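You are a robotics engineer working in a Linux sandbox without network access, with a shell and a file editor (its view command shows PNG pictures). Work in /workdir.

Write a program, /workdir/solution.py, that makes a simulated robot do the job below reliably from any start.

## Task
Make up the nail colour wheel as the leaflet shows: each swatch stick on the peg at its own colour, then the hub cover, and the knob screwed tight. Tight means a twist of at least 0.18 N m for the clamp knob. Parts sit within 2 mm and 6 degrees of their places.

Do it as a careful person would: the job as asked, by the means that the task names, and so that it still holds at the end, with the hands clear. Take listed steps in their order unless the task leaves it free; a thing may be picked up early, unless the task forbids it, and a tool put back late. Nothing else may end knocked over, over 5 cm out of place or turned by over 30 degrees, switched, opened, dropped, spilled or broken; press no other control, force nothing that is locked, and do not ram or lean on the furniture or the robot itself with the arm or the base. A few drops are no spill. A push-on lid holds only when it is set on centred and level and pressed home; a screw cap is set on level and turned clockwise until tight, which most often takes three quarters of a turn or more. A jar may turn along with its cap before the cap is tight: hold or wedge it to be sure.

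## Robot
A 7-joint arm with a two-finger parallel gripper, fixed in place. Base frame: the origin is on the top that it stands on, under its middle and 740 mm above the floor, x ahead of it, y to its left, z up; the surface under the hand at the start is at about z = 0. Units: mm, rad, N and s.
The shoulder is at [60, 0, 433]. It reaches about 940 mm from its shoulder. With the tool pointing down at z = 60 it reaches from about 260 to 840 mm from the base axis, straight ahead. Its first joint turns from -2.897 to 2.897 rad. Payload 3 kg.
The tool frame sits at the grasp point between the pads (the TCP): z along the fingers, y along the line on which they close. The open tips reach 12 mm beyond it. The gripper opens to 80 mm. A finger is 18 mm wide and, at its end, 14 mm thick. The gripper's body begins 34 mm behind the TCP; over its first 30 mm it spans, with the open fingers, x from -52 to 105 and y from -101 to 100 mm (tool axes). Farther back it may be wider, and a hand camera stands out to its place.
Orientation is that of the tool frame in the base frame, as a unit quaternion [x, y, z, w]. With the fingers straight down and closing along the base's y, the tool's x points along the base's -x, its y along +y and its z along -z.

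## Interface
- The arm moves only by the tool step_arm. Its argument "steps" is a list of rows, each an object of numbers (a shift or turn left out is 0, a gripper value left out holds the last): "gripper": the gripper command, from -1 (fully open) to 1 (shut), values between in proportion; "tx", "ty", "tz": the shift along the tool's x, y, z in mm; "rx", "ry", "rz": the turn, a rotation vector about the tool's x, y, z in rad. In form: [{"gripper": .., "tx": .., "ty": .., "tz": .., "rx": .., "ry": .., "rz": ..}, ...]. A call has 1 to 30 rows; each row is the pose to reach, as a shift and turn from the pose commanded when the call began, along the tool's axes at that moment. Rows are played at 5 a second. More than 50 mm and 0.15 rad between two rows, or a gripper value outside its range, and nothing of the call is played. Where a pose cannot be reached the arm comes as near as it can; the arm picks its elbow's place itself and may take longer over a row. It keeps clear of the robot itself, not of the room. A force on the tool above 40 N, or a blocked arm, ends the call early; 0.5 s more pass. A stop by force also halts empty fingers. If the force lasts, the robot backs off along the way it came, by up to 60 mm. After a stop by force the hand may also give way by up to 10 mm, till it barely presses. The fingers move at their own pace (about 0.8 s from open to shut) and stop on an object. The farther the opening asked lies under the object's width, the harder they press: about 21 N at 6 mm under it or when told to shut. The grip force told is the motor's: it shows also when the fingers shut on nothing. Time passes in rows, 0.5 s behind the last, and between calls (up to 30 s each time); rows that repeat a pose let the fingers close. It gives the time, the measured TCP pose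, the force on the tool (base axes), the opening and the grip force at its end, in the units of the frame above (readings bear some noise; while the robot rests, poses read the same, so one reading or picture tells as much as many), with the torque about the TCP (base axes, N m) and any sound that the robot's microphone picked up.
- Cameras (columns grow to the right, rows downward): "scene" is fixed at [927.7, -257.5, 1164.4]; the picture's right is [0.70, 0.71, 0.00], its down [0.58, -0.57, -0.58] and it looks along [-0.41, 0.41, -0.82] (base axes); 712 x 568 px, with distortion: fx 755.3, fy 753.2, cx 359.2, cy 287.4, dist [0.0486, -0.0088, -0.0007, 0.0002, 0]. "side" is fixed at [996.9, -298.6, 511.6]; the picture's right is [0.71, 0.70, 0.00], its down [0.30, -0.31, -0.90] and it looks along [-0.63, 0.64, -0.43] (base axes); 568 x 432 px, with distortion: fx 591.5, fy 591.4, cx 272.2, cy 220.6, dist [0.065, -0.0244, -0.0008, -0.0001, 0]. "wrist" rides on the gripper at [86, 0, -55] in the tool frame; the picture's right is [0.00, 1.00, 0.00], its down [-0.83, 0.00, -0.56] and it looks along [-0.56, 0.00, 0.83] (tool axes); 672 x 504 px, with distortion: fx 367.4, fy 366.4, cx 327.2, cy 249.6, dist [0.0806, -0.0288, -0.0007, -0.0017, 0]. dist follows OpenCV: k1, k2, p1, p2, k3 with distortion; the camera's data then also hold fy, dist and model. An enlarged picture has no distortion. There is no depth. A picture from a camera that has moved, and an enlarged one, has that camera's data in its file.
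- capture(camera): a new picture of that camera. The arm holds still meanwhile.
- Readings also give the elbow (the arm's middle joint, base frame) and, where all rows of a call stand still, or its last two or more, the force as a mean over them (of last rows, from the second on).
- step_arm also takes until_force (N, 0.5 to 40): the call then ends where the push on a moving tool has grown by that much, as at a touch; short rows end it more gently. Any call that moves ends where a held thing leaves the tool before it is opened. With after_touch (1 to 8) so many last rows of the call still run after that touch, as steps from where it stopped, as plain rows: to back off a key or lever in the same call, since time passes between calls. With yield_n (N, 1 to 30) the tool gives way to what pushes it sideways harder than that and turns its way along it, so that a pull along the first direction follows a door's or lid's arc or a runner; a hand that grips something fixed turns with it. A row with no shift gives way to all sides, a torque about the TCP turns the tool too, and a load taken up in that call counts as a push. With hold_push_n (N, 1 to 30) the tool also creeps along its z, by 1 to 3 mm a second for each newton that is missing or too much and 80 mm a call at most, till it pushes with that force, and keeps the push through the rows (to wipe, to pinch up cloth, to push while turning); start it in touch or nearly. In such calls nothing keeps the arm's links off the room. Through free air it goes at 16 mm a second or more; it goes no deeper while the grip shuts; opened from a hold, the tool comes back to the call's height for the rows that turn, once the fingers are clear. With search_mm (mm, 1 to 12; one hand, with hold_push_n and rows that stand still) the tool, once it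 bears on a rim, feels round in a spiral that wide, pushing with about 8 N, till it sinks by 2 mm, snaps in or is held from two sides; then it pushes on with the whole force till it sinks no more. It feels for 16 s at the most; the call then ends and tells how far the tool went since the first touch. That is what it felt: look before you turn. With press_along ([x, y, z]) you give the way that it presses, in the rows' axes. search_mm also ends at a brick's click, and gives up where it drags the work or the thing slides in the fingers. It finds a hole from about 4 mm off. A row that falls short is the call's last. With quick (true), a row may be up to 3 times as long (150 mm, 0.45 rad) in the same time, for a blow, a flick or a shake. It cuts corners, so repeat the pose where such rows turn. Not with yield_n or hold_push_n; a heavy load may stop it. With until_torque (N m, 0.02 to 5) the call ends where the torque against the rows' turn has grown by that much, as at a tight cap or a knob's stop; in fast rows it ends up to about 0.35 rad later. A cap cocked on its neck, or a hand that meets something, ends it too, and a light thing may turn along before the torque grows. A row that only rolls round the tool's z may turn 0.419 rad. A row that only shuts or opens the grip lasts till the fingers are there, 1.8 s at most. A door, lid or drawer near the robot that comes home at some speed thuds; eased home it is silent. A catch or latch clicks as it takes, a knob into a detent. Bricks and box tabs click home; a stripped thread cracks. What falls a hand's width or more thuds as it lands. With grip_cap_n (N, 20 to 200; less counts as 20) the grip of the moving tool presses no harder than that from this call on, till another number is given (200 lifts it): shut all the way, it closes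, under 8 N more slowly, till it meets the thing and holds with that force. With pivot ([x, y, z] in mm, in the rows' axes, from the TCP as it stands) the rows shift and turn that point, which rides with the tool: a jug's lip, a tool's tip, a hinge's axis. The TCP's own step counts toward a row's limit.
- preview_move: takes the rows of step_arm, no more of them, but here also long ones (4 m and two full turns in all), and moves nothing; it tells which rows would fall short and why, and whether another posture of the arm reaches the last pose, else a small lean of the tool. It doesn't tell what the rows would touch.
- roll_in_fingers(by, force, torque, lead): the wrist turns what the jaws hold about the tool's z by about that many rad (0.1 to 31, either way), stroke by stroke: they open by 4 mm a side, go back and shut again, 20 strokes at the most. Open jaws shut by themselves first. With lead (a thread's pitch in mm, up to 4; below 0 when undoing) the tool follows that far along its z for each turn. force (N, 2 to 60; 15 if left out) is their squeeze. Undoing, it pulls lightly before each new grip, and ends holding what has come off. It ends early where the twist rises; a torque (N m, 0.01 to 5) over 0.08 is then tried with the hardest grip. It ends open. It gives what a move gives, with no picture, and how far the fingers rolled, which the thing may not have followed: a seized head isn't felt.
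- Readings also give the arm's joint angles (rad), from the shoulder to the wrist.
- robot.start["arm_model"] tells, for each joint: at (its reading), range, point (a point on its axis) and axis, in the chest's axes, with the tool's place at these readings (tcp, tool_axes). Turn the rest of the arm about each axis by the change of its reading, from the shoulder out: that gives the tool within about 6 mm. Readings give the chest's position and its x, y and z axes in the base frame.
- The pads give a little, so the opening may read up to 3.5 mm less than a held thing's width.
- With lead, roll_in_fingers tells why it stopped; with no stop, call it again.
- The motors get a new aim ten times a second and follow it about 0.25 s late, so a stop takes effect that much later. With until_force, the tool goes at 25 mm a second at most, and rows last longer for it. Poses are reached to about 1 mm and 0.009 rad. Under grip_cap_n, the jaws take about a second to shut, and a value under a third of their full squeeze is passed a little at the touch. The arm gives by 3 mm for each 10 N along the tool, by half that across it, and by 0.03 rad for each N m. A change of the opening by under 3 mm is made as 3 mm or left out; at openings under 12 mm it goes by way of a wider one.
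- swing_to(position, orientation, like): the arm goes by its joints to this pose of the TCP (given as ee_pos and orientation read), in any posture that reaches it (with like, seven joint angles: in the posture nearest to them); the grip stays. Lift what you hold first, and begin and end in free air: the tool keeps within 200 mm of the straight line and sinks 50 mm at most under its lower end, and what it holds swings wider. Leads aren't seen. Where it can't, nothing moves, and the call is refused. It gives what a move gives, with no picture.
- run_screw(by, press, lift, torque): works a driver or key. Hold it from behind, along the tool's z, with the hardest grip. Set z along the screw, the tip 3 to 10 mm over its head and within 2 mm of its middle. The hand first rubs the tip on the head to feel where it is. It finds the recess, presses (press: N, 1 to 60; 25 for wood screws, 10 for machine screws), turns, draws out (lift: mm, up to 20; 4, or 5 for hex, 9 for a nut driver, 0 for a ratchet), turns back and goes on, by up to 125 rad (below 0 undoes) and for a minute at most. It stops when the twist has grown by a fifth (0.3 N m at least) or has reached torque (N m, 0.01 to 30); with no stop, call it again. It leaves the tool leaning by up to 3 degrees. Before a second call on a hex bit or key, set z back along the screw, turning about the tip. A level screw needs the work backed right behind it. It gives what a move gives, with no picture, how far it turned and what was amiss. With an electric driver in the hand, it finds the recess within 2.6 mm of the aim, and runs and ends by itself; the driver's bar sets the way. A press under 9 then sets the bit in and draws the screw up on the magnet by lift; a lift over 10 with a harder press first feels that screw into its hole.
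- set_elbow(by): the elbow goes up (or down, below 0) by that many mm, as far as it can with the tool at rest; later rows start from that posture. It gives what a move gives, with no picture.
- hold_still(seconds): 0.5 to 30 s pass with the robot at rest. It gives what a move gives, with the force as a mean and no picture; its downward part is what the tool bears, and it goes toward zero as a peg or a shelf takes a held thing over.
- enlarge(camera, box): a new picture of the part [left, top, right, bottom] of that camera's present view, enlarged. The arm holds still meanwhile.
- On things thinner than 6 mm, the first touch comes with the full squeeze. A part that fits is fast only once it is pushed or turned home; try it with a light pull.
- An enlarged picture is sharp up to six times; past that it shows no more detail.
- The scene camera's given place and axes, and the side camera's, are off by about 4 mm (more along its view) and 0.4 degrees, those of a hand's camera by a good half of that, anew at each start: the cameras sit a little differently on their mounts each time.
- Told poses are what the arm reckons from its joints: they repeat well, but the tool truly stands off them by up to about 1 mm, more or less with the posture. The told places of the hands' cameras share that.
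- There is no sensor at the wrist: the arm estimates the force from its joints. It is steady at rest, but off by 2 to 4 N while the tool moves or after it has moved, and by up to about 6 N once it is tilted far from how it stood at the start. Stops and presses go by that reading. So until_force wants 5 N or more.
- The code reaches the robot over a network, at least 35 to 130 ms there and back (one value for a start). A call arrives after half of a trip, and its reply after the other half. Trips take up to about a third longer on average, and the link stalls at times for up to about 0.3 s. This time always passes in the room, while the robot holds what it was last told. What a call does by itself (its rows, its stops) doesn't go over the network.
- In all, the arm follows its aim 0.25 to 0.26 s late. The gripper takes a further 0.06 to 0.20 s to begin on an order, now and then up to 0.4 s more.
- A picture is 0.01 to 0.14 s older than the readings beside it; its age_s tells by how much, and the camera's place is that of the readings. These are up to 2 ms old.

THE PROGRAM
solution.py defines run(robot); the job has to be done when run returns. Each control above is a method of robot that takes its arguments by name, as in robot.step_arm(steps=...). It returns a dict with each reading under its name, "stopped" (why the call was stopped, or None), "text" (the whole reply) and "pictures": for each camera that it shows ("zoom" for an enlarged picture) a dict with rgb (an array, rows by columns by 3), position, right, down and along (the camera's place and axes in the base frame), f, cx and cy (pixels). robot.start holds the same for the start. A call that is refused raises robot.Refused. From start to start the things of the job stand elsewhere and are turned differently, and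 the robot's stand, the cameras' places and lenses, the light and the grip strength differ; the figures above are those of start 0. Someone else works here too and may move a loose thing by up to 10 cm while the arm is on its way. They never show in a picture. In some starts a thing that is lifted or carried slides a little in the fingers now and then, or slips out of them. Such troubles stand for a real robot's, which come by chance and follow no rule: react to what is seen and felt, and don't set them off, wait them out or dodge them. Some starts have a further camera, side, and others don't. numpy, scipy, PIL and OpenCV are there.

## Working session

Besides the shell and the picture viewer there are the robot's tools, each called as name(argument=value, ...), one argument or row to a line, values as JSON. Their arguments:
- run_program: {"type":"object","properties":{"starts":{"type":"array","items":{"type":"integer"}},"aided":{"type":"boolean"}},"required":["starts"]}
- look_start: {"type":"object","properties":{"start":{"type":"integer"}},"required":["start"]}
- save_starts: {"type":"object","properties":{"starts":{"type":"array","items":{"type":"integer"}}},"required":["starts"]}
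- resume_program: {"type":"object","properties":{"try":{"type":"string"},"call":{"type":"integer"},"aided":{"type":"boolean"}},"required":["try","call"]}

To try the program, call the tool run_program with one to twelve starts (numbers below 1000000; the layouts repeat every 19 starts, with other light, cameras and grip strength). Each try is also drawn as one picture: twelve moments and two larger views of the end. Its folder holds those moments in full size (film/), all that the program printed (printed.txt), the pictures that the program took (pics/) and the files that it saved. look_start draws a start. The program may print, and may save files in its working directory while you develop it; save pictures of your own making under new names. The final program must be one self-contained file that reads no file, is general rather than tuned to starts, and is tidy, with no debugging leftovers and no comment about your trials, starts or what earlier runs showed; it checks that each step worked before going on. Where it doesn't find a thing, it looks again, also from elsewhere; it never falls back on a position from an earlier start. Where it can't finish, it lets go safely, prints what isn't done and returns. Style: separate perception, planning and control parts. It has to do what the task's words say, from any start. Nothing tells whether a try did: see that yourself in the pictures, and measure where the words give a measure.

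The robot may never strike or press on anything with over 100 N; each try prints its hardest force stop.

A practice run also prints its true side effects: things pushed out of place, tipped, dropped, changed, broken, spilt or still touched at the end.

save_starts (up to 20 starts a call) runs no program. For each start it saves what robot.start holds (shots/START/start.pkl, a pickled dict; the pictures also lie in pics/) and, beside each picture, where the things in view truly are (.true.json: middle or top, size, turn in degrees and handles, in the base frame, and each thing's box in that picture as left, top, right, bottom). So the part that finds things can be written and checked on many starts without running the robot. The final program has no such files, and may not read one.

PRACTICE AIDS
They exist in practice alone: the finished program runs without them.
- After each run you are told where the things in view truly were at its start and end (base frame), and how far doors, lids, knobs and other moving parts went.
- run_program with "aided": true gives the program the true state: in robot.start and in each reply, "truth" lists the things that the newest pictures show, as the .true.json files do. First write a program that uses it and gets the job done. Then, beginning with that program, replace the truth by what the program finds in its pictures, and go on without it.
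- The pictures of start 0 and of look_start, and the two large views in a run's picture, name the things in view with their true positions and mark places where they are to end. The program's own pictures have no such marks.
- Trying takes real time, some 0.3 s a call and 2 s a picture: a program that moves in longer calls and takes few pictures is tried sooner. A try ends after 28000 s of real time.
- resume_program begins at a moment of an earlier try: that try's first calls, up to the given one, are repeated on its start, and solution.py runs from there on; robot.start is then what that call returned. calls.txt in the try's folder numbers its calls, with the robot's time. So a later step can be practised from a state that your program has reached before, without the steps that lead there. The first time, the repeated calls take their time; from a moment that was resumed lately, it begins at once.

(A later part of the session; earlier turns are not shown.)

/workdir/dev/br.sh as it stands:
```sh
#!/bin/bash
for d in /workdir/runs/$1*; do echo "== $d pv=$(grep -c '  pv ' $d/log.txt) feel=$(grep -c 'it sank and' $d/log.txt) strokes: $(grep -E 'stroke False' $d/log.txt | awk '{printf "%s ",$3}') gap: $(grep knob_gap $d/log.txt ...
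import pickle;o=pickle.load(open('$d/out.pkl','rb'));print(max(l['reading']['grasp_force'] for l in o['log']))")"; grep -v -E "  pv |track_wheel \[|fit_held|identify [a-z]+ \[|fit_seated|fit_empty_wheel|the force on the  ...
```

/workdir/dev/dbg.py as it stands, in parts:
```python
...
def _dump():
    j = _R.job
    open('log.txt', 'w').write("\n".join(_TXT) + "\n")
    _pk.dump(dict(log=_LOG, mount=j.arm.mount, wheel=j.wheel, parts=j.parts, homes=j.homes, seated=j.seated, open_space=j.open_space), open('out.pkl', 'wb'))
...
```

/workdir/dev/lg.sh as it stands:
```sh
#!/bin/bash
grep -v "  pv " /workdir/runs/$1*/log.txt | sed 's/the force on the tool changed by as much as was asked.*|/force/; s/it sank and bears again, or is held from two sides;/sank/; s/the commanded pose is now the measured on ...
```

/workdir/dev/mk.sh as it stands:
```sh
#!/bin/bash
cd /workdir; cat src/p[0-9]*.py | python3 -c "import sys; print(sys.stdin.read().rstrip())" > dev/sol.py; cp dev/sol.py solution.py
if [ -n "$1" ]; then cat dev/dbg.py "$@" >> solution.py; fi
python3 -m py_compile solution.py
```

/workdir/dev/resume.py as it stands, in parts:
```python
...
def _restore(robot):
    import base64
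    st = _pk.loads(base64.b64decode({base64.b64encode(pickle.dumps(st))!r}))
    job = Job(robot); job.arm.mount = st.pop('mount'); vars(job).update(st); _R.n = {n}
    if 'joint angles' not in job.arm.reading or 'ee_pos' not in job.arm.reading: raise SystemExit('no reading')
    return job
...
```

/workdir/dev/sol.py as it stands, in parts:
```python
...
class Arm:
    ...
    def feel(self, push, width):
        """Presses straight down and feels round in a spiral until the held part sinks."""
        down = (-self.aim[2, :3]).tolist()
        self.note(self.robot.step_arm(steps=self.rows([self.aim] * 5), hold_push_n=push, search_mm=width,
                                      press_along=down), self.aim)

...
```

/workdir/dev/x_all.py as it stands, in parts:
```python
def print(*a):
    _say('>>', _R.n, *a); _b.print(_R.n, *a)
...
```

run_program(
  starts=[112,113,114,115,116,117,118,134,153,139,172,128],
)

```text
start 112: the program ran to its end; ended at 807 s after 525 calls; force stops 0; side effects: none; picture: runs/043_start112/film.png
truly, at the start (base frame, mm): colour wheel base middle [447.0, 313.0, 30.0], turned -66.0 degrees; swatch stick middle [203.0, 188.0, 34.0], turned 173.0 degrees; swatch stick middle [648.0, 294.0, 34.0], turned 9.0 degrees; swatch stick middle [218.0, 301.0, 34.0], turned 173.0 degrees; swatch stick middle [198.0, 151.0, 34.0], turned 173.0 degrees; swatch stick middle [636.0, 369.0, 34.0], turned 9.0 degrees; swatch stick middle [660.0, 219.0, 34.0], turned 9.0 degrees; swatch stick middle [213.0, 264.0, 34.0], turned 173.0 degrees; swatch stick middle [666.0, 181.0, 34.0], turned 9.0 degrees; swatch stick middle [223.0, 339.0, 34.0], turned 173.0 degrees; swatch stick middle [642.0, 331.0, 34.0], turned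 9.0 degrees; swatch stick middle [208.0, 226.0, 34.0], turned 173.0 degrees; swatch stick middle [654.0, 256.0, 34.0], turned 9.0 degrees; hub cover middle [96.0, 260.0, 31.0], turned 173.0 degrees; clamp knob middle [768.0, 273.0, 31.0], turned -171.0 degrees; colour wheel leaflet middle [472.0, 559.0, 133.0], turned -6.0 degrees
truly, at the end (base frame, mm): colour wheel base middle [449.0, 308.0, 30.0], turned -66.0 degrees; swatch stick middle [513.0, 336.0, 24.0], turned 23.0 degrees; swatch stick middle [518.0, 300.0, 24.0], turned -7.0 degrees; swatch stick middle [505.0, 267.0, 24.0], turned -37.0 degrees; swatch stick middle [477.0, 244.0, 24.0], turned -66.0 degrees; swatch stick middle [441.0, 239.0, 24.0], turned -96.0 degrees; swatch stick middle [407.0, 252.0, 24.0], turned -127.0 degrees; swatch stick middle [385.0, 280.0, 24.0], turned -157.0 degrees; swatch stick middle [379.0, 315.0, 24.0], turned 174.0 degrees; swatch stick middle [392.0, 349.0, 24.0], turned 144.0 degrees; swatch stick middle [421.0, 372.0, 24.0], turned 114.0 degrees; swatch stick middle [456.0, 377.0, 24.0], turned 84.0 degrees; swatch stick middle [490.0, 364.0, 24.0], turned 53.0 degrees; hub cover middle [448.0, 308.0, 35.0], turned 130.0 degrees; clamp knob middle [449.0, 308.0, 56.0], turned 156.0 degrees; colour wheel leaflet middle [472.0, 559.0, 133.0], turned -6.0 degrees
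523 the knob bore a twist of 0.26 N m
525 the wheel is made up

start 113: the program ran to its end; ended at 769 s after 508 calls; force stops 0; side effects: none; picture: runs/043_start113/film.png
truly, at the start (base frame, mm): colour wheel base middle [490.0, 224.0, 30.0], turned 78.0 degrees; swatch stick middle [265.0, 162.0, 34.0], turned 161.0 degrees; swatch stick middle [724.0, 265.0, 34.0], turned -18.0 degrees; swatch stick middle [301.0, 270.0, 34.0], turned 161.0 degrees; swatch stick middle [253.0, 126.0, 34.0], turned 161.0 degrees; swatch stick middle [748.0, 337.0, 34.0], turned -18.0 degrees; swatch stick middle [701.0, 193.0, 34.0], turned -18.0 degrees; swatch stick middle [289.0, 234.0, 34.0], turned 161.0 degrees; swatch stick middle [689.0, 157.0, 34.0], turned -18.0 degrees; swatch stick middle [313.0, 306.0, 34.0], turned 161.0 degrees; swatch stick middle [736.0, 301.0, 34.0], turned -18.0 degrees; swatch stick middle [277.0, 198.0, 34.0], turned 161.0 degrees; swatch stick middle [713.0, 229.0, 34.0], turned -18.0 degrees; hub cover middle [174.0, 253.0, 31.0], turned 161.0 degrees; clamp knob middle [822.0, 192.0, 31.0], turned 162.0 degrees
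truly, at the end (base frame, mm): colour wheel base middle [489.0, 223.0, 30.0], turned 75.0 degrees; swatch stick middle [422.0, 242.0, 24.0], turned 165.0 degrees; swatch stick middle [440.0, 273.0, 24.0], turned 135.0 degrees; swatch stick middle [471.0, 290.0, 24.0], turned 105.0 degrees; swatch stick middle [507.0, 291.0, 24.0], turned 75.0 degrees; swatch stick middle [539.0, 273.0, 24.0], turned 45.0 degrees; swatch stick middle [557.0, 242.0, 24.0], turned 16.0 degrees; swatch stick middle [557.0, 206.0, 24.0], turned -15.0 degrees; swatch stick middle [539.0, 174.0, 24.0], turned -45.0 degrees; swatch stick middle [508.0, 156.0, 24.0], turned -75.0 degrees; swatch stick middle [472.0, 156.0, 24.0], turned -105.0 degrees; swatch stick middle [440.0, 173.0, 24.0], turned -135.0 degrees; swatch stick middle [422.0, 205.0, 24.0], turned -165.0 degrees; hub cover middle [490.0, 223.0, 35.0], turned 92.0 degrees; clamp knob middle [489.0, 223.0, 56.0], turned 122.0 degrees; colour wheel parts board middle [233.0, 233.0, 16.0], turned -19.0 degrees
506 the knob bore a twist of 0.31 N m
508 the wheel is made up

start 114: the program ran to its end; ended at 827 s after 523 calls; force stops 0; side effects: none; picture: runs/043_start114/film.png
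truly, at the start (base frame, mm): colour wheel base middle [462.0, 318.0, 30.0], turned 85.0 degrees; swatch stick middle [200.0, 221.0, 34.0], turned -173.0 degrees; swatch stick middle [638.0, 305.0, 34.0], turned 3.0 degrees; swatch stick middle [185.0, 334.0, 34.0], turned -173.0 degrees; swatch stick middle [204.0, 184.0, 34.0], turned -173.0 degrees; swatch stick middle [634.0, 381.0, 34.0], turned 3.0 degrees; swatch stick middle [642.0, 229.0, 34.0], turned 3.0 degrees; swatch stick middle [190.0, 297.0, 34.0], turned -173.0 degrees; swatch stick middle [644.0, 191.0, 34.0], turned 3.0 degrees; swatch stick middle [180.0, 372.0, 34.0], turned -173.0 degrees; swatch stick middle [636.0, 343.0, 34.0], turned 3.0 degrees; swatch stick middle [195.0, 259.0, 34.0], turned -173.0 degrees; swatch stick middle [640.0, 267.0, 34.0], turned 3.0 degrees; hub cover middle [78.0, 263.0, 31.0], turned -173.0 degrees; clamp knob middle [755.0, 272.0, 31.0], turned -177.0 degrees; colour wheel parts board middle [692.0, 289.0, 16.0], turned 3.0 degrees
truly, at the end (base frame, mm): colour wheel base middle [362.0, 321.0, 30.0], turned 84.0 degrees; swatch stick middle [293.0, 329.0, 24.0], turned 174.0 degrees; swatch stick middle [306.0, 363.0, 24.0], turned 144.0 degrees; swatch stick middle [334.0, 385.0, 24.0], turned 114.0 degrees; swatch stick middle [370.0, 391.0, 24.0], turned 84.0 degrees; swatch stick middle [403.0, 378.0, 24.0], turned 54.0 degrees; swatch stick middle [426.0, 350.0, 24.0], turned 24.0 degrees; swatch stick middle [432.0, 314.0, 24.0], turned -6.0 degrees; swatch stick middle [419.0, 281.0, 24.0], turned -36.0 degrees; swatch stick middle [391.0, 257.0, 24.0], turned -66.0 degrees; swatch stick middle [355.0, 252.0, 24.0], turned -96.0 degrees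; swatch stick middle [322.0, 264.0, 24.0], turned -126.0 degrees; swatch stick middle [299.0, 293.0, 24.0], turned -156.0 degrees; hub cover middle [362.0, 321.0, 35.0], turned 154.0 degrees; clamp knob middle [363.0, 321.0, 56.0], turned 158.0 degrees; colour wheel leaflet middle [371.0, 566.0, 133.0], turned 3.0 degrees
521 the knob bore a twist of 0.27 N m
523 the wheel is made up

start 115: the program ran to its end; ended at 913 s after 560 calls; force stops 0; side effects: none; picture: runs/043_start115/film.png
truly, at the start (base frame, mm): colour wheel base middle [326.0, -100.0, 30.0], turned -67.0 degrees; swatch stick middle [418.0, 106.0, 34.0], turned 67.0 degrees; swatch stick middle [180.0, -254.0, 34.0], turned -141.0 degrees; swatch stick middle [523.0, 62.0, 34.0], turned 67.0 degrees; swatch stick middle [383.0, 121.0, 34.0], turned 67.0 degrees; swatch stick middle [228.0, -313.0, 34.0], turned -141.0 degrees; swatch stick middle [132.0, -195.0, 34.0], turned -141.0 degrees; swatch stick middle [488.0, 77.0, 34.0], turned 67.0 degrees; swatch stick middle [108.0, -166.0, 34.0], turned -141.0 degrees; swatch stick middle [558.0, 48.0, 34.0], turned 67.0 degrees; swatch stick middle [204.0, -283.0, 34.0], turned -141.0 degrees; swatch stick middle [453.0, 92.0, 34.0], turned 67.0 degrees; swatch stick middle [156.0, -225.0, 34.0], turned -141.0 degrees; hub cover middle [515.0, 191.0, 31.0], turned 67.0 degrees; clamp knob middle [67.0, -297.0, 31.0], turned 39.0 degrees; colour wheel parts board middle [491.0, 133.0, 16.0], turned -113.0 degrees
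truly, at the end (base frame, mm): colour wheel base middle [317.0, -117.0, 30.0], turned -88.0 degrees; swatch stick middle [387.0, -114.0, 24.0], turned 2.0 degrees; swatch stick middle [378.0, -149.0, 24.0], turned -28.0 degrees; swatch stick middle [354.0, -175.0, 24.0], turned -58.0 degrees; swatch stick middle [319.0, -186.0, 24.0], turned -88.0 degrees; swatch stick middle [284.0, -178.0, 24.0], turned -118.0 degrees; swatch stick middle [258.0, -154.0, 24.0], turned -147.0 degrees; swatch stick middle [247.0, -120.0, 24.0], turned -177.0 degrees; swatch stick middle [255.0, -84.0, 24.0], turned 152.0 degrees; swatch stick middle [279.0, -57.0, 24.0], turned 123.0 degrees; swatch stick middle [314.0, -47.0, 24.0], turned 92.0 degrees; swatch stick middle [349.0, -55.0, 24.0], turned 62.0 degrees; swatch stick middle [375.0, -79.0, 24.0], turned 33.0 degrees; hub cover middle [316.0, -116.0, 35.0], turned 3.0 degrees; clamp knob middle [317.0, -117.0, 56.0], turned 64.0 degrees; colour wheel leaflet middle [456.0, -328.0, 133.0], turned -128.0 degrees
239 pink: it has to be laid down and taken at another slant
434 knob: it was not where it had been
558 the knob bore a twist of 0.36 N m
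560 the wheel is made up

start 116: the program ran to its end; ended at 781 s after 510 calls; force stops 0; side effects: none; picture: runs/043_start116/film.png
truly, at the start (base frame, mm): colour wheel base middle [440.0, 300.0, 30.0], turned 87.0 degrees; swatch stick middle [193.0, 221.0, 34.0], turned -172.0 degrees; swatch stick middle [633.0, 308.0, 34.0], turned 0.0 degrees; swatch stick middle [178.0, 334.0, 34.0], turned -172.0 degrees; swatch stick middle [198.0, 183.0, 34.0], turned -172.0 degrees; swatch stick middle [633.0, 384.0, 34.0], turned 0.0 degrees; swatch stick middle [633.0, 232.0, 34.0], turned 0.0 degrees; swatch stick middle [183.0, 296.0, 34.0], turned -172.0 degrees; swatch stick middle [633.0, 194.0, 34.0], turned 0.0 degrees; swatch stick middle [173.0, 371.0, 34.0], turned -172.0 degrees; swatch stick middle [633.0, 346.0, 34.0], turned 0.0 degrees; swatch stick middle [188.0, 258.0, 34.0], turned -172.0 degrees; swatch stick middle [633.0, 270.0, 34.0], turned 0.0 degrees; hub cover middle [72.0, 262.0, 31.0], turned -172.0 degrees; clamp knob middle [748.0, 269.0, 31.0], turned 180.0 degrees; colour wheel parts board middle [686.0, 289.0, 16.0], turned 0.0 degrees
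truly, at the end (base frame, mm): colour wheel base middle [438.0, 293.0, 30.0], turned 79.0 degrees; swatch stick middle [369.0, 306.0, 24.0], turned 169.0 degrees; swatch stick middle [385.0, 339.0, 24.0], turned 139.0 degrees; swatch stick middle [414.0, 359.0, 24.0], turned 109.0 degrees; swatch stick middle [450.0, 362.0, 24.0], turned 80.0 degrees; swatch stick middle [483.0, 347.0, 24.0], turned 50.0 degrees; swatch stick middle [504.0, 317.0, 24.0], turned 20.0 degrees; swatch stick middle [507.0, 281.0, 24.0], turned -10.0 degrees; swatch stick middle [491.0, 248.0, 24.0], turned -40.0 degrees; swatch stick middle [462.0, 228.0, 24.0], turned -70.0 degrees; swatch stick middle [425.0, 225.0, 24.0], turned -101.0 degrees; swatch stick middle [392.0, 240.0, 24.0], turned -130.0 degrees; swatch stick middle [372.0, 270.0, 24.0], turned -161.0 degrees; hub cover middle [437.0, 293.0, 35.0], turned 132.0 degrees; clamp knob middle [438.0, 293.0, 56.0], turned 139.0 degrees; colour wheel parts board middle [686.0, 289.0, 16.0], turned 0.0 degrees
508 the knob bore a twist of 0.30 N m
510 the wheel is made up

start 117: the program ran to its end; ended at 808 s after 514 calls; force stops 0; side effects: none; picture: runs/043_start117/film.png
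truly, at the start (base frame, mm): colour wheel base middle [432.0, 299.0, 30.0], turned 8.0 degrees; swatch stick middle [210.0, 240.0, 34.0], turned 174.0 degrees; swatch stick middle [643.0, 290.0, 34.0], turned 6.0 degrees; swatch stick middle [221.0, 353.0, 34.0], turned 174.0 degrees; swatch stick middle [206.0, 202.0, 34.0], turned 174.0 degrees; swatch stick middle [636.0, 366.0, 34.0], turned 6.0 degrees; swatch stick middle [651.0, 215.0, 34.0], turned 6.0 degrees; swatch stick middle [218.0, 315.0, 34.0], turned 174.0 degrees; swatch stick middle [655.0, 177.0, 34.0], turned 6.0 degrees; swatch stick middle [225.0, 391.0, 34.0], turned 174.0 degrees; swatch stick middle [640.0, 328.0, 34.0], turned 6.0 degrees; swatch stick middle [214.0, 277.0, 34.0], turned 174.0 degrees; swatch stick middle [647.0, 253.0, 34.0], turned 6.0 degrees; hub cover middle [101.0, 308.0, 31.0], turned 174.0 degrees; clamp knob middle [762.0, 264.0, 31.0], turned -174.0 degrees; colour wheel parts board middle [698.0, 277.0, 16.0], turned 6.0 degrees
truly, at the end (base frame, mm): colour wheel base middle [428.0, 294.0, 30.0], turned 0.0 degrees; swatch stick middle [428.0, 364.0, 24.0], turned 90.0 degrees; swatch stick middle [463.0, 355.0, 24.0], turned 60.0 degrees; swatch stick middle [488.0, 329.0, 24.0], turned 30.0 degrees; swatch stick middle [497.0, 295.0, 24.0], turned 0.0 degrees; swatch stick middle [488.0, 260.0, 24.0], turned -30.0 degrees; swatch stick middle [463.0, 234.0, 24.0], turned -60.0 degrees; swatch stick middle [428.0, 225.0, 24.0], turned -90.0 degrees; swatch stick middle [393.0, 234.0, 24.0], turned -120.0 degrees; swatch stick middle [368.0, 259.0, 24.0], turned -150.0 degrees; swatch stick middle [358.0, 294.0, 24.0], turned -180.0 degrees; swatch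 stick middle [367.0, 329.0, 24.0], turned 150.0 degrees; swatch stick middle [393.0, 355.0, 24.0], turned 120.0 degrees; hub cover middle [427.0, 294.0, 35.0], turned -29.0 degrees; clamp knob middle [428.0, 294.0, 56.0], turned 153.0 degrees; colour wheel leaflet middle [470.0, 569.0, 133.0], turned 2.0 degrees
512 the knob bore a twist of 0.34 N m
514 the wheel is made up

start 118: the program ran to its end; ended at 781 s after 514 calls; force stops 0; side effects: none; picture: runs/043_start118/film.png
truly, at the start (base frame, mm): colour wheel base middle [440.0, 283.0, 30.0], turned 137.0 degrees; swatch stick middle [201.0, 240.0, 34.0], turned 174.0 degrees; swatch stick middle [649.0, 302.0, 34.0], turned 1.0 degrees; swatch stick middle [214.0, 353.0, 34.0], turned 174.0 degrees; swatch stick middle [197.0, 202.0, 34.0], turned 174.0 degrees; swatch stick middle [647.0, 378.0, 34.0], turned 1.0 degrees; swatch stick middle [650.0, 226.0, 34.0], turned 1.0 degrees; swatch stick middle [210.0, 315.0, 34.0], turned 174.0 degrees; swatch stick middle [650.0, 188.0, 34.0], turned 1.0 degrees; swatch stick middle [218.0, 391.0, 34.0], turned 174.0 degrees; swatch stick middle [648.0, 340.0, 34.0], turned 1.0 degrees; swatch stick middle [205.0, 278.0, 34.0], turned 174.0 degrees; swatch stick middle [649.0, 264.0, 34.0], turned 1.0 degrees; hub cover middle [93.0, 309.0, 31.0], turned 174.0 degrees; clamp knob middle [764.0, 265.0, 31.0], turned -179.0 degrees; colour wheel leaflet middle [453.0, 572.0, 133.0], turned -2.0 degrees
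truly, at the end (base frame, mm): colour wheel base middle [435.0, 281.0, 30.0], turned 136.0 degrees; swatch stick middle [386.0, 231.0, 24.0], turned -134.0 degrees; swatch stick middle [368.0, 262.0, 24.0], turned -164.0 degrees; swatch stick middle [367.0, 298.0, 24.0], turned 166.0 degrees; swatch stick middle [385.0, 329.0, 24.0], turned 136.0 degrees; swatch stick middle [416.0, 348.0, 24.0], turned 106.0 degrees; swatch stick middle [452.0, 348.0, 24.0], turned 76.0 degrees; swatch stick middle [484.0, 331.0, 24.0], turned 46.0 degrees; swatch stick middle [503.0, 300.0, 24.0], turned 16.0 degrees; swatch stick middle [503.0, 264.0, 24.0], turned -14.0 degrees; swatch stick middle [485.0, 232.0, 24.0], turned -44.0 degrees; swatch stick middle [454.0, 213.0, 24.0], turned -74.0 degrees; swatch stick middle [418.0, 213.0, 24.0], turned -104.0 degrees; hub cover middle [435.0, 281.0, 35.0], turned -24.0 degrees; clamp knob middle [435.0, 281.0, 56.0], turned 148.0 degrees; colour wheel leaflet middle [453.0, 572.0, 133.0], turned -2.0 degrees
512 the knob bore a twist of 0.32 N m
514 the wheel is made up

start 134: the program ran to its end; ended at 1029 s after 629 calls; force stops 1, the hardest at 40 N; side effects: none; picture: runs/043_start134/film.png
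truly, at the start (base frame, mm): colour wheel base middle [326.0, -100.0, 30.0], turned -67.0 degrees; swatch stick middle [418.0, 106.0, 34.0], turned 67.0 degrees; swatch stick middle [180.0, -254.0, 34.0], turned -141.0 degrees; swatch stick middle [523.0, 62.0, 34.0], turned 67.0 degrees; swatch stick middle [383.0, 121.0, 34.0], turned 67.0 degrees; swatch stick middle [228.0, -313.0, 34.0], turned -141.0 degrees; swatch stick middle [132.0, -195.0, 34.0], turned -141.0 degrees; swatch stick middle [488.0, 77.0, 34.0], turned 67.0 degrees; swatch stick middle [108.0, -166.0, 34.0], turned -141.0 degrees; swatch stick middle [558.0, 48.0, 34.0], turned 67.0 degrees; swatch stick middle [204.0, -283.0, 34.0], turned -141.0 degrees; swatch stick middle [453.0, 92.0, 34.0], turned 67.0 degrees; swatch stick middle [156.0, -225.0, 34.0], turned -141.0 degrees; hub cover middle [515.0, 191.0, 31.0], turned 67.0 degrees; clamp knob middle [67.0, -297.0, 31.0], turned 39.0 degrees; colour wheel leaflet middle [456.0, -328.0, 133.0], turned -128.0 degrees
truly, at the end (base frame, mm): colour wheel base middle [327.0, -87.0, 30.0], turned -82.0 degrees; swatch stick middle [396.0, -77.0, 24.0], turned 8.0 degrees; swatch stick middle [391.0, -114.0, 24.0], turned -23.0 degrees; swatch stick middle [369.0, -142.0, 24.0], turned -53.0 degrees; swatch stick middle [336.0, -156.0, 24.0], turned -83.0 degrees; swatch stick middle [301.0, -152.0, 24.0], turned -112.0 degrees; swatch stick middle [272.0, -130.0, 24.0], turned -142.0 degrees; swatch stick middle [258.0, -97.0, 24.0], turned -172.0 degrees; swatch stick middle [262.0, -61.0, 24.0], turned 158.0 degrees; swatch stick middle [284.0, -32.0, 24.0], turned 128.0 degrees; swatch stick middle [317.0, -18.0, 24.0],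 turned 98.0 degrees; swatch stick middle [353.0, -22.0, 24.0], turned 68.0 degrees; swatch stick middle [381.0, -44.0, 24.0], turned 38.0 degrees; hub cover middle [327.0, -87.0, 35.0], turned 8.0 degrees; clamp knob middle [327.0, -87.0, 56.0], turned 62.0 degrees; colour wheel leaflet middle [456.0, -328.0, 133.0], turned -128.0 degrees
239 pink: it has to be laid down and taken at another slant
389 white: it does not sit right
399 white: it is out of reach
480 knob: the fingers did not close on it
627 the knob bore a twist of 0.28 N m
629 the wheel is made up

start 153: the program ran to its end; ended at 853 s after 541 calls; force stops 0; side effects: none; picture: runs/043_start153/film.png
truly, at the start (base frame, mm): colour wheel base middle [326.0, -100.0, 30.0], turned -67.0 degrees; swatch stick middle [418.0, 106.0, 34.0], turned 67.0 degrees; swatch stick middle [180.0, -254.0, 34.0], turned -141.0 degrees; swatch stick middle [523.0, 62.0, 34.0], turned 67.0 degrees; swatch stick middle [383.0, 121.0, 34.0], turned 67.0 degrees; swatch stick middle [228.0, -313.0, 34.0], turned -141.0 degrees; swatch stick middle [132.0, -195.0, 34.0], turned -141.0 degrees; swatch stick middle [488.0, 77.0, 34.0], turned 67.0 degrees; swatch stick middle [108.0, -166.0, 34.0], turned -141.0 degrees; swatch stick middle [558.0, 48.0, 34.0], turned 67.0 degrees; swatch stick middle [204.0, -283.0, 34.0], turned -141.0 degrees; swatch stick middle [453.0, 92.0, 34.0], turned 67.0 degrees; swatch stick middle [156.0, -225.0, 34.0], turned -141.0 degrees; hub cover middle [515.0, 191.0, 31.0], turned 67.0 degrees; clamp knob middle [67.0, -297.0, 31.0], turned 39.0 degrees; colour wheel parts board middle [491.0, 133.0, 16.0], turned -113.0 degrees
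truly, at the end (base frame, mm): colour wheel base middle [321.0, -111.0, 30.0], turned -74.0 degrees; swatch stick middle [388.0, -92.0, 24.0], turned 16.0 degrees; swatch stick middle [389.0, -128.0, 24.0], turned -14.0 degrees; swatch stick middle [371.0, -160.0, 24.0], turned -44.0 degrees; swatch stick middle [340.0, -178.0, 24.0], turned -74.0 degrees; swatch stick middle [304.0, -179.0, 24.0], turned -104.0 degrees; swatch stick middle [273.0, -162.0, 24.0], turned -134.0 degrees; swatch stick middle [254.0, -131.0, 24.0], turned -164.0 degrees; swatch stick middle [253.0, -95.0, 24.0], turned 166.0 degrees; swatch stick middle [271.0, -63.0, 24.0], turned 136.0 degrees; swatch stick middle [301.0, -44.0, 24.0], turned 106.0 degrees; swatch stick middle [338.0, -44.0, 24.0], turned 76.0 degrees; swatch stick middle [369.0, -61.0, 24.0], turned 46.0 degrees; hub cover middle [321.0, -112.0, 35.0], turned 14.0 degrees; clamp knob middle [321.0, -111.0, 56.0], turned 50.0 degrees; colour wheel leaflet middle [456.0, -328.0, 133.0], turned -128.0 degrees
240 pink: it has to be laid down and taken at another slant
330 black: the arm did not get there: out of reach
539 the knob bore a twist of 0.35 N m
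541 the wheel is made up

start 139: the program ran to its end; ended at 778 s after 504 calls; force stops 0; side effects: none; picture: runs/043_start139/film.png
truly, at the start (base frame, mm): colour wheel base middle [415.0, 280.0, 30.0], turned 11.0 degrees; swatch stick middle [190.0, 207.0, 34.0], turned 170.0 degrees; swatch stick middle [661.0, 312.0, 34.0], turned -12.0 degrees; swatch stick middle [210.0, 319.0, 34.0], turned 170.0 degrees; swatch stick middle [184.0, 170.0, 34.0], turned 170.0 degrees; swatch stick middle [677.0, 387.0, 34.0], turned -12.0 degrees; swatch stick middle [644.0, 238.0, 34.0], turned -12.0 degrees; swatch stick middle [203.0, 282.0, 34.0], turned 170.0 degrees; swatch stick middle [636.0, 201.0, 34.0], turned -12.0 degrees; swatch stick middle [216.0, 357.0, 34.0], turned 170.0 degrees; swatch stick middle [669.0, 349.0, 34.0], turned -12.0 degrees; swatch stick middle [197.0, 244.0, 34.0], turned 170.0 degrees; swatch stick middle [653.0, 275.0, 34.0], turned -12.0 degrees; hub cover middle [87.0, 283.0, 31.0], turned 170.0 degrees; clamp knob middle [765.0, 250.0, 31.0], turned 168.0 degrees; colour wheel parts board middle [708.0, 282.0, 16.0], turned -12.0 degrees
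truly, at the end (base frame, mm): colour wheel base middle [408.0, 275.0, 30.0], turned -1.0 degrees; swatch stick middle [409.0, 344.0, 24.0], turned 89.0 degrees; swatch stick middle [444.0, 334.0, 24.0], turned 59.0 degrees; swatch stick middle [469.0, 309.0, 24.0], turned 29.0 degrees; swatch stick middle [478.0, 274.0, 24.0], turned -1.0 degrees; swatch stick middle [469.0, 239.0, 24.0], turned -30.0 degrees; swatch stick middle [443.0, 214.0, 24.0], turned -60.0 degrees; swatch stick middle [408.0, 205.0, 24.0], turned -90.0 degrees; swatch stick middle [373.0, 215.0, 24.0], turned -121.0 degrees; swatch stick middle [348.0, 240.0, 24.0], turned -150.0 degrees; swatch stick middle [339.0, 275.0, 24.0], turned 179.0 degrees; swatch stick middle [349.0, 310.0, 24.0], turned 149.0 degrees; swatch stick middle [374.0, 335.0, 24.0], turned 120.0 degrees; hub cover middle [408.0, 274.0, 35.0], turned -52.0 degrees; clamp knob middle [408.0, 275.0, 56.0], turned 127.0 degrees; colour wheel parts board middle [148.0, 272.0, 16.0], turned -10.0 degrees
502 the knob bore a twist of 0.38 N m
504 the wheel is made up

start 172: the program ran to its end; ended at 858 s after 551 calls; force stops 0; side effects: none; picture: runs/043_start172/film.png
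truly, at the start (base frame, mm): colour wheel base middle [326.0, -100.0, 30.0], turned -67.0 degrees; swatch stick middle [418.0, 106.0, 34.0], turned 67.0 degrees; swatch stick middle [180.0, -254.0, 34.0], turned -141.0 degrees; swatch stick middle [523.0, 62.0, 34.0], turned 67.0 degrees; swatch stick middle [383.0, 121.0, 34.0], turned 67.0 degrees; swatch stick middle [228.0, -313.0, 34.0], turned -141.0 degrees; swatch stick middle [132.0, -195.0, 34.0], turned -141.0 degrees; swatch stick middle [488.0, 77.0, 34.0], turned 67.0 degrees; swatch stick middle [108.0, -166.0, 34.0], turned -141.0 degrees; swatch stick middle [558.0, 48.0, 34.0], turned 67.0 degrees; swatch stick middle [204.0, -283.0, 34.0], turned -141.0 degrees; swatch stick middle [453.0, 92.0, 34.0], turned 67.0 degrees; swatch stick middle [156.0, -225.0, 34.0], turned -141.0 degrees; hub cover middle [515.0, 191.0, 31.0], turned 67.0 degrees; clamp knob middle [67.0, -297.0, 31.0], turned 39.0 degrees; colour wheel parts board middle [491.0, 133.0, 16.0], turned -113.0 degrees
truly, at the end (base frame, mm): colour wheel base middle [326.0, -106.0, 30.0], turned -72.0 degrees; swatch stick middle [392.0, -84.0, 24.0], turned 18.0 degrees; swatch stick middle [395.0, -120.0, 24.0], turned -11.0 degrees; swatch stick middle [378.0, -152.0, 24.0], turned -41.0 degrees; swatch stick middle [348.0, -172.0, 24.0], turned -72.0 degrees; swatch stick middle [312.0, -175.0, 24.0], turned -102.0 degrees; swatch stick middle [280.0, -158.0, 24.0], turned -131.0 degrees; swatch stick middle [260.0, -128.0, 24.0], turned -162.0 degrees; swatch stick middle [258.0, -92.0, 24.0], turned 168.0 degrees; swatch stick middle [274.0, -60.0, 24.0], turned 138.0 degrees; swatch stick middle [304.0, -40.0, 24.0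], turned 108.0 degrees; swatch stick middle [340.0, -38.0, 24.0], turned 79.0 degrees; swatch stick middle [373.0, -54.0, 24.0], turned 48.0 degrees; hub cover middle [326.0, -106.0, 35.0], turned 45.0 degrees; clamp knob middle [326.0, -106.0, 56.0], turned 53.0 degrees; colour wheel leaflet middle [456.0, -328.0, 133.0], turned -128.0 degrees
239 pink: it has to be laid down and taken at another slant
411 cover: the arm did not get there: stopped in row 2: the held thing left the tool; the commanded pose is now the measured one
549 the knob bore a twist of 0.44 N m
551 the wheel is made up

start 128: the program ran to its end; ended at 851 s after 530 calls; force stops 0; side effects: none; picture: runs/043_start128/film.png
truly, at the start (base frame, mm): colour wheel base middle [434.0, 265.0, 30.0], turned 75.0 degrees; swatch stick middle [229.0, 187.0, 34.0], turned 178.0 degrees; swatch stick middle [675.0, 217.0, 34.0], turned 2.0 degrees; swatch stick middle [233.0, 301.0, 34.0], turned 178.0 degrees; swatch stick middle [227.0, 149.0, 34.0], turned 178.0 degrees; swatch stick middle [673.0, 293.0, 34.0], turned 2.0 degrees; swatch stick middle [677.0, 141.0, 34.0], turned 2.0 degrees; swatch stick middle [231.0, 263.0, 34.0], turned 178.0 degrees; swatch stick middle [678.0, 103.0, 34.0], turned 2.0 degrees; swatch stick middle [234.0, 339.0, 34.0], turned 178.0 degrees; swatch stick middle [674.0, 255.0, 34.0], turned 2.0 degrees; swatch stick middle [230.0, 225.0, 34.0], turned 178.0 degrees; swatch stick middle [676.0, 179.0, 34.0], turned 2.0 degrees; hub cover middle [116.0, 248.0, 31.0], turned 178.0 degrees; clamp knob middle [791.0, 181.0, 31.0], turned -178.0 degrees; colour wheel parts board middle [728.0, 199.0, 16.0], turned 2.0 degrees
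truly, at the end (base frame, mm): colour wheel base middle [434.0, 256.0, 30.0], turned 73.0 degrees; swatch stick middle [367.0, 276.0, 24.0], turned 163.0 degrees; swatch stick middle [387.0, 307.0, 24.0], turned 133.0 degrees; swatch stick middle [418.0, 324.0, 24.0], turned 103.0 degrees; swatch stick middle [454.0, 322.0, 24.0], turned 73.0 degrees; swatch stick middle [485.0, 304.0, 24.0], turned 43.0 degrees; swatch stick middle [502.0, 271.0, 24.0], turned 12.0 degrees; swatch stick middle [500.0, 235.0, 24.0], turned -17.0 degrees; swatch stick middle [481.0, 204.0, 24.0], turned -48.0 degrees; swatch stick middle [450.0, 188.0, 24.0], turned -77.0 degrees; swatch stick middle [413.0, 189.0, 24.0], turned -107.0 degrees; swatch stick middle [382.0, 208.0, 24.0], turned -137.0 degrees; swatch stick middle [366.0, 240.0, 24.0], turned -167.0 degrees; hub cover middle [433.0, 256.0, 35.0], turned 142.0 degrees; clamp knob middle [434.0, 256.0, 56.0], turned 154.0 degrees; colour wheel leaflet middle [530.0, 509.0, 133.0], turned -2.0 degrees
528 the knob bore a twist of 0.27 N m
530 the wheel is made up
```

```bash
cd /workdir && dev/br.sh 043 150 | grep -v -E "miss|track_wheel None" | sed 's#/workdir/runs/##' | head -90
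```

```text
== 043_start112 pv=0 feel=1 strokes: 0.01 0.0 0.06 0.21 0.33 0.24  gap: -0.49 -0.61 -0.58 -0.64  grip 29.5
== 043_start113 pv=0 feel=2 strokes: 0.29 0.32 0.32  gap: -0.52 -0.48 -0.29 -0.43  grip 26.5
== 043_start114 pv=6 feel=2 strokes: 0.18 0.26 0.37  gap: -0.51 -0.45 -0.43 -0.43  grip 32.7
== 043_start115 pv=0 feel=0 strokes: 0.38 0.29 0.41  gap: -0.51 -0.69 -0.6 -0.55  grip 32.5
   [197 315s swing_to] [369.5, -119.5, 433.2] F=[1.0, 0.1, 0.3] T=[-0.02, 0.29, -0.18] w=14.2   | 
>> 239 pink: it has to be laid down and taken at another slant
  258 identify_askew pink [510.3  28.6  36. ] [-2.1 -1.1 65.8] q=0.97 end:1.00 hol:1.00 nai:0.96 roo:1.00 sid:0.94
  431 identify knob None
  434 identify_askew knob None
>> 434 knob: it was not where it had been
  551 find_wheel [-0.  -0.2  0.2] [  0.    0.  -14.4]
  558 find_wheel [-0.3  0.7  0. ] [ 0.   0.  -4.4]
== 043_start116 pv=0 feel=3 strokes: 0.37 0.29 0.24  gap: -0.62 -0.62 -0.7 -0.62  grip 25.9
  508 find_wheel [-2.1  0.7  0.4] [ 0.   0.  -6.8]
== 043_start117 pv=0 feel=2 strokes: 0.08 0.28 0.27 0.46  gap: -0.4 -0.33 -0.32 -0.64  grip 22.4
== 043_start118 pv=0 feel=7 strokes: 0.26 0.27 0.21 0.48  gap: -0.55 -0.54 -0.55 -0.54  grip 36.6
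== 043_start128 pv=0 feel=1 strokes: 0.03 -0.01 0.32 0.36 0.14  gap: -0.6 -0.45 -0.77 -0.66  grip 41.6
== 043_start134 pv=0 feel=2 strokes: 0.13 0.14 0.29 0.06 0.15 0.34 0.11 0.38  gap: -0.56 -0.4 -0.36 -0.5  grip 21.6
>> 239 pink: it has to be laid down and taken at another slant
  258 identify_askew pink [507.   28.9  35. ] [-1.8 -1.6 66.9] q=0.99 end:1.00 hol:1.00 nai:1.00 roo:1.00 sid:0.97
  389 sits_right False white 0.01 grey +0.09
>> 389 white: it does not sit right
  399 identify_askew white [327.3 -67.   24.8] [ 3.8  3.4 83.8] q=0.92 end:1.00 hol:0.64 nai:1.00 roo:1.00 sid:0.97
  NO grasp white
>> 399 white: it is out of reach
  NO grasp white
  410 identify_askew white [342.4 -73.5  26.9] [ 6.5 -1.9 59.5] q=0.90 end:0.90 hol:0.86 nai:0.90 roo:0.80 sid:0.96
>> 480 knob: the fingers did not close on it
  492 identify_askew knob [ 131.3 -337.8   39.4] [ 0.3 -0.2 -0. ] q=0.97 ski:0.94 top:1.00
  585 find_wheel [1.8 1.3 0.1] [ 0.   0.  -6.8]
   [603 997s step_arm] [325.5, -87.8, 61.3] F=[1.0, -0.4, 3.7] T=[0.28, 0.0, 0.13] w=31.7 row 3: the force on the tool passed its limit at 40 N (the r
== 043_start139 pv=0 feel=2 strokes: 0.28 0.25 0.6  gap: -0.36 -0.34 -0.37 -0.44  grip 33.7
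  502 find_wheel [ 0.   0.5 -0.1] [ 0.   0.  -8.1]
== 043_start153 pv=0 feel=1 strokes: 0.3 0.37 0.37  gap: -0.53 -0.6 -0.54 -0.51  grip 44.5
>> 240 pink: it has to be laid down and taken at another slant
  259 identify_askew pink [506.3  24.6  35.4] [-0.8 -0.8 67.7] q=0.99 end:1.00 hol:1.00 nai:0.96 roo:1.00 sid:1.00
>> 330 black: the arm did not get there: out of reach
  532 find_wheel [-0.7 -1.5  0.1] [ 0.   0.  -6.3]
== 043_start172 pv=0 feel=2 strokes: 0.38 0.55 0.4  gap: -0.55 -0.59 -0.56 -0.51  grip 43.7
>> 239 pink: it has to be laid down and taken at another slant
  259 identify_askew pink [509.5  28.1  35.4] [-0.6 -0.2 64.5] q=0.96 end:1.00 hol:1.00 nai:0.96 roo:1.00 sid:0.91
   [411 628s step_arm] [514.5, 190.4, 95.6] F=[0.1, 1.1, -0.3] T=[-0.04, 0.03, 0.09] w=0.0 row 2: the held thing left the tool; the commanded pose is 
>> 411 cover: the arm did not get there: stopped in row 2: the held thing left the tool; the commanded pose is now the measured one
  423 identify_askew cover [513.9 188.9  41.1] [-0.2  1.1  0. ] q=0.94 bor:1.00 bos:1.00 dis:0.87
```

```bash
cd /workdir && f() { sed -n "/$2/,/$3/p" runs/$1/log.txt | sed 's/the force on the tool changed by as much as was asked.*|/force/; s/it sank and bears again.*/sank/' | grep -v -E "pickcol|track_wheel None" | cut -c1-185 | awk '/ pv /{n++; if(n>3) next} {print}'; echo ----; }; f 043_start134 "identify white" "sits_right True white"; f 043_start134 "identify knob" "sits_right True knob"; f 043_start153 "identify black" "sits_right True black"
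```

```text
  368 identify white [ 186.7 -198.5   35.7] [-1.1  0.4  0.8] [0. 0. 0.]
  grasp white [-0.  0.  0.] [ -0.  -0. -10.] 23 -1.15
  379 fit_held [0.9 0.5 1.2] [ 1.1  0.7 -0.1] q=0.96 end:1.00 hol:0.86 nai:1.00 roo:1.00 sid:1.00
  379 track_wheel [ 0.1  0.1 -0. ] [ 0.  0. -0.]
  381 fit_held [ 0.4  0.2 -0.3] [-1.  -0.2 -0.1] q=0.97 end:1.00 hol:1.00 nai:1.00 roo:0.80 sid:1.00
  381 track_wheel [-0.   0.1  0.1] [ 0.  0. -0.]
   [383 594s step_arm] [361.0, -52.0, 31.7] F=[1.4, -0.4, 0.3] T=[0.13, 0.11, 0.12] w=9.2 row 6: force 
   miss 384 [-0.1  2.4  1.6] [ 0.7 -0.4 -0.5] [359.1 -50.5  30.1] 1.1 [-0.07, 0.698, -0.155, 2.791, -0.298, -0.377, -0.848]
   miss 386 [-1.   3.7  2.1] [-0.5  0.2 -0.5] [356.4 -47.5  43.9] 1.11 [-0.066, 0.635, -0.157, 2.824, -0.309, -0.339, -0.848]
  389 track_wheel [-1.7  0.8  0.2] [0.  0.  0.7]
  389 fit_seated white q=0.24 nai:0.13 roo:0.00 sid:0.41
  389 sits_right False white 0.01 grey +0.09
>> 389 white: it does not sit right
  grasp white [-3.  -0.8 -4.4] [-6. 30.  4.] 22 1.05
  399 identify_askew white [327.3 -67.   24.8] [ 3.8  3.4 83.8] q=0.92 end:1.00 hol:0.64 nai:1.00 roo:1.00 sid:0.97
  NO grasp white
>> 399 white: it is out of reach
  NO grasp white
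  410 identify_askew white [342.4 -73.5  26.9] [ 6.5 -1.9 59.5] q=0.90 end:0.90 hol:0.86 nai:0.90 roo:0.80 sid:0.96
  grasp white [-0.5 -1.  -1.2] [-10.   5.   5.] 22 1.13
  421 fit_held [0.5 0.5 0.5] [-3.  -0.3 -0. ] q=0.98 end:1.00 hol:0.93 nai:1.00 roo:1.00 sid:1.00
  421 track_wheel [-0.4  1.1 -0.2] [0.  0.  0.7]
  423 fit_held [0.1 0.3 0.2] [-2.8  0.  -0.1] q=1.00 end:1.00 hol:1.00 nai:1.00 roo:1.00 sid:1.00
  423 track_wheel [0.  0.5 0.1] [ 0.  0. -0.]
  429 track_wheel [ 0.2 -0.5 -0.2] [0. 0. 0.]
  429 fit_seated white q=1.00 nai:1.00 roo:1.00 sid:1.00
  429 sits_right True white 0.04 grey +0.07
----
  474 identify knob [  67.4 -295.4   39.9] [-0.1  0.7  0.5] [0. 0. 0.]
>> 480 knob: the fingers did not close on it
  492 identify_askew knob [ 131.3 -337.8   39.4] [ 0.3 -0.2 -0. ] q=0.97 ski:0.94 top:1.00
  502 fit_held [0.1 0.5 0.5] [ 0.  -0.9  0. ] q=0.97 ski:1.00 top:0.94
  502 track_wheel [-0.1 -0.1  0.1] [ 0.  0. -0.]
  504 fit_held [-0.1  0.5 -0.1] [ 0.1 -0.4 -0. ] q=1.00 ski:1.00 top:1.00
  504 track_wheel [0.2 0.2 0.1] [0. 0. 0.]
   [506 844s step_arm] [322.4, -97.7, 70.4] F=[-1.3, 1.6, 0.8] T=[-0.1, 0.05, 0.34] w=31.5 row 7: force 
  510 track_wheel [-0.2  0.6 -0.2] [0. 0. 0.]
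  510 knob_gap 6.86
  510 sits_right True knob
----
  314 identify black [ 233.7 -258.4   34.9] [ 0.4 -1.   0.2] [0.  0.  0.2]
  325 fit_held [-1.1  0.6  0.4] [ 0.7 -0.3  0. ] q=0.94 end:1.00 hol:0.86 nai:1.00 roo:1.00 sid:0.90
  325 track_wheel [-0.4 -0.5  0. ] [0. 0. 0.]
  327 fit_held [-0.7 -0.1  0.6] [-0.5  0.4  0.1] q=1.00 end:1.00 hol:1.00 nai:1.00 roo:1.00 sid:1.00
  327 track_wheel [ 0.1  0.  -0.1] [ 0.  0. -0.]
   miss 328 [  1.   -0.2 -12.7] [ 0.4  0.3 -0.1] [301.7 -45.5  51.6] 2.17 [0.269, 0.747, -0.534, 2.908, -0.714, -0.569, -1.496]
   miss 329 [  0.9  -0.1 -12.7] [ 0.4  0.3 -0.1] [301.6 -45.5  51.6] 2.17 [0.269, 0.747, -0.534, 2.908, -0.714, -0.569, -1.496]
   miss 330 [  0.9  -0.1 -12.7] [ 0.4  0.3 -0.1] [301.6 -45.5  51.6] 2.17 [0.269, 0.747, -0.534, 2.908, -0.714, -0.569, -1.496]
>> 330 black: the arm did not get there: out of reach
  332 fit_held [ 0.2 -0.1  0.1] [ 0.8 -0.1 -0.1] q=0.91 end:0.80 hol:0.79 nai:1.00 roo:1.00 sid:1.00
  332 track_wheel [-0.   0.1  0.1] [0. 0. 0.]
  334 fit_held [-0.3  0.3  0.2] [-0.9  0.3  0.1] q=1.00 end:1.00 hol:1.00 nai:1.00 roo:1.00 sid:1.00
  334 track_wheel [-0.2 -0.1 -0.2] [ 0.  0. -0.]
   [336 532s step_arm] [301.3, -44.3, 29.0] F=[2.7, -2.1, 1.4] T=[0.28, 0.34, 0.18] w=9.0 row 6: force 
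  340 track_wheel [0.2 0.3 0.4] [0. 0. 0.]
  340 fit_seated black q=1.00 nai:1.00 roo:1.00 sid:1.00
  340 sits_right True black 0.02 brown +0.15
----
```

```bash
cd /workdir && cat dev/resume.py; sed -n '382,388p' runs/043_start134/calls.txt; sed -n '141,144p;150,152p' runs/041_start65/calls.txt; cat > /tmp/body.py <<'E'
def run(robot):
    job=_restore(robot); a=job.arm
    try:
        _b.print('start', a.reading['ee_pos'], a.reading['force'])
        a.feel(6.0,3.0); _b.print(a.reading['text'])
        for i in range(2):
            r=robot.hold_still(seconds=1.0); _b.print(r['ee_pos'],r['force'])
        r=robot.step_arm(steps=[{},{},{}],yield_n=2.0); _b.print(r['text'][:400])
        r=robot.step_arm(steps=[{'gripper':0.6}]*3); _b.print(r['ee_pos'],r['force'])
    finally: _dump()
E
python3 dev/resume.py 043_start134 383 /tmp/body.py
```

```text
"""usage: resume.py RUN N body.py : builds solution.py that restores the job's state as of picture N"""
import sys, pickle, glob, base64, subprocess
run, n, body = sys.argv[1], int(sys.argv[2]), sys.argv[3]
o = pickle.load(open(glob.glob(f'/workdir/runs/{run}*/out.pkl')[0], 'rb'))
l = [l for l in o['log'] if l['n'] >= n]
l = l[0] if l else dict(o, held=None)
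st = dict(wheel=l['wheel'], held=l['held'], seated=l['seated'], parts=l['parts'], homes=o['homes'], open_space=o['open_space'], mount=o['mount'])
src = f'''
def _restore(robot):
    import base64
    st = _pk.loads(base64.b64decode({base64.b64encode(pickle.dumps(st))!r}))
    job = Job(robot); job.arm.mount = st.pop('mount'); vars(job).update(st); _R.n = {n}
    if 'joint angles' not in job.arm.reading or 'ee_pos' not in job.arm.reading: raise SystemExit('no reading')
    return job
'''
open('/workdir/dev/_r.py', 'w').write(src)
subprocess.run(['/workdir/dev/mk.sh', 'dev/_r.py', body])
382 592.2 s step_arm
383 593.9 s step_arm
384 611.0 s step_arm
385 612.8 s step_arm
386 614.2 s step_arm
387 615.1 s step_arm
388 616.3 s step_arm
141 253.7 s step_arm
142 270.9 s step_arm
143 272.3 s step_arm
144 273.2 s step_arm
150 280.6 s step_arm
151 297.6 s step_arm
152 299.0 s step_arm
```

resume_program(
  try="043_start134",
  call=383,
)

```text
start 134: the program ran to its end; ended at 617 s after 5 calls; force stops 0; side effects: none; picture: runs/044_start134/film.png
truly, at the start (base frame, mm): colour wheel base middle [326.0, -100.0, 30.0], turned -67.0 degrees; swatch stick middle [418.0, 106.0, 34.0], turned 67.0 degrees; swatch stick middle [180.0, -254.0, 34.0], turned -141.0 degrees; swatch stick middle [523.0, 62.0, 34.0], turned 67.0 degrees; swatch stick middle [383.0, 121.0, 34.0], turned 67.0 degrees; swatch stick middle [228.0, -313.0, 34.0], turned -141.0 degrees; swatch stick middle [132.0, -195.0, 34.0], turned -141.0 degrees; swatch stick middle [488.0, 77.0, 34.0], turned 67.0 degrees; swatch stick middle [108.0, -166.0, 34.0], turned -141.0 degrees; swatch stick middle [558.0, 48.0, 34.0], turned 67.0 degrees; swatch stick middle [204.0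, -283.0, 34.0], turned -141.0 degrees; swatch stick middle [453.0, 92.0, 34.0], turned 67.0 degrees; swatch stick middle [156.0, -225.0, 34.0], turned -141.0 degrees; hub cover middle [515.0, 191.0, 31.0], turned 67.0 degrees; clamp knob middle [67.0, -297.0, 31.0], turned 39.0 degrees; colour wheel leaflet middle [456.0, -328.0, 133.0], turned -128.0 degrees
truly, at the end (base frame, mm): colour wheel base middle [325.0, -101.0, 30.0], turned -67.0 degrees; swatch stick middle [390.0, -74.0, 24.0], turned 23.0 degrees; swatch stick middle [395.0, -109.0, 24.0], turned -7.0 degrees; swatch stick middle [381.0, -143.0, 24.0], turned -37.0 degrees; swatch stick middle [353.0, -165.0, 24.0], turned -67.0 degrees; swatch stick middle [317.0, -170.0, 24.0], turned -97.0 degrees; swatch stick middle [284.0, -157.0, 24.0], turned -127.0 degrees; swatch stick middle [262.0, -129.0, 24.0], turned -157.0 degrees; swatch stick middle [256.0, -93.0, 24.0], turned 173.0 degrees; swatch stick middle [270.0, -59.0, 24.0], turned 143.0 degrees; swatch stick middle [298.0, -37.0, 24.0], turned 113.0 degrees; swatch stick middle [333.0, -32.0, 24.0], turned 83.0 degrees; swatch stick middle [367.0, -45.0, 24.0], turned 53.0 degrees; hub cover middle [515.0, 191.0, 31.0], turned 67.0 degrees; clamp knob middle [67.0, -297.0, 31.0], turned 39.0 degrees; colour wheel parts board middle [491.0, 133.0, 16.0], turned -113.0 degrees
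start [360.9, -51.9, 31.6] [1.4, -0.4, 0.3]
time_s: 611.0
ee_pos: [360.4, -52.8, 30.3]
orientation: [-0.448, 0.894, -0.001, 0.014]
force: [8.1, -6.1, 4.0]
mean force: [2.13, -0.78, 4.96]
ft_torque: [0.23, 0.07, 0.18]
width: 9.2
grasp_force: 20.6
joint angles: [-0.089, 0.698, -0.15, 2.787, -0.305, -0.377, -0.845]
elbow: [324.1, -36.0, 623.0]
joints allow a turn about the tool's z of: [4.189, -3.665]
the tool went since the first touch: [-0.5, -1.0, -1.4]
chest position: [0.1, 0.1, 433.0]
chest axes: [[1.0, 0.0, 0.0001], [0.0, 1.0, 0.0], [-0.0001, 0.0, 1.0]]
[360.3, -52.7, 30.3] [7.6, -6.1, 3.8]
[360.2, -52.6, 30.3] [8.3, -5.9, 3.5]
time_s: 615.3
ee_pos: [360.2, -52.5, 30.3]
orientation: [-0.448, 0.894, -0.001, 0.014]
force: [7.4, -5.6, 4.0]
mean force: [7.78, -5.48, 3.86]
ft_torque: [0.1, 0.13, 0.14]
width: 9.2
grasp_force: 20.9
joint angles: [-0.089, 0.698, -0.15, 2.787, -0.305, -0.377, -0.845]
elbow: [324.1, -36.0, 623.0]
joints allow a turn about the tool's z of: [4.189, -3.665]
chest position: [0.1, 0.1, 433.0]
chest axe
[360.2, -52.6, 30.2] [1.7, -0.5, 0.2]
```

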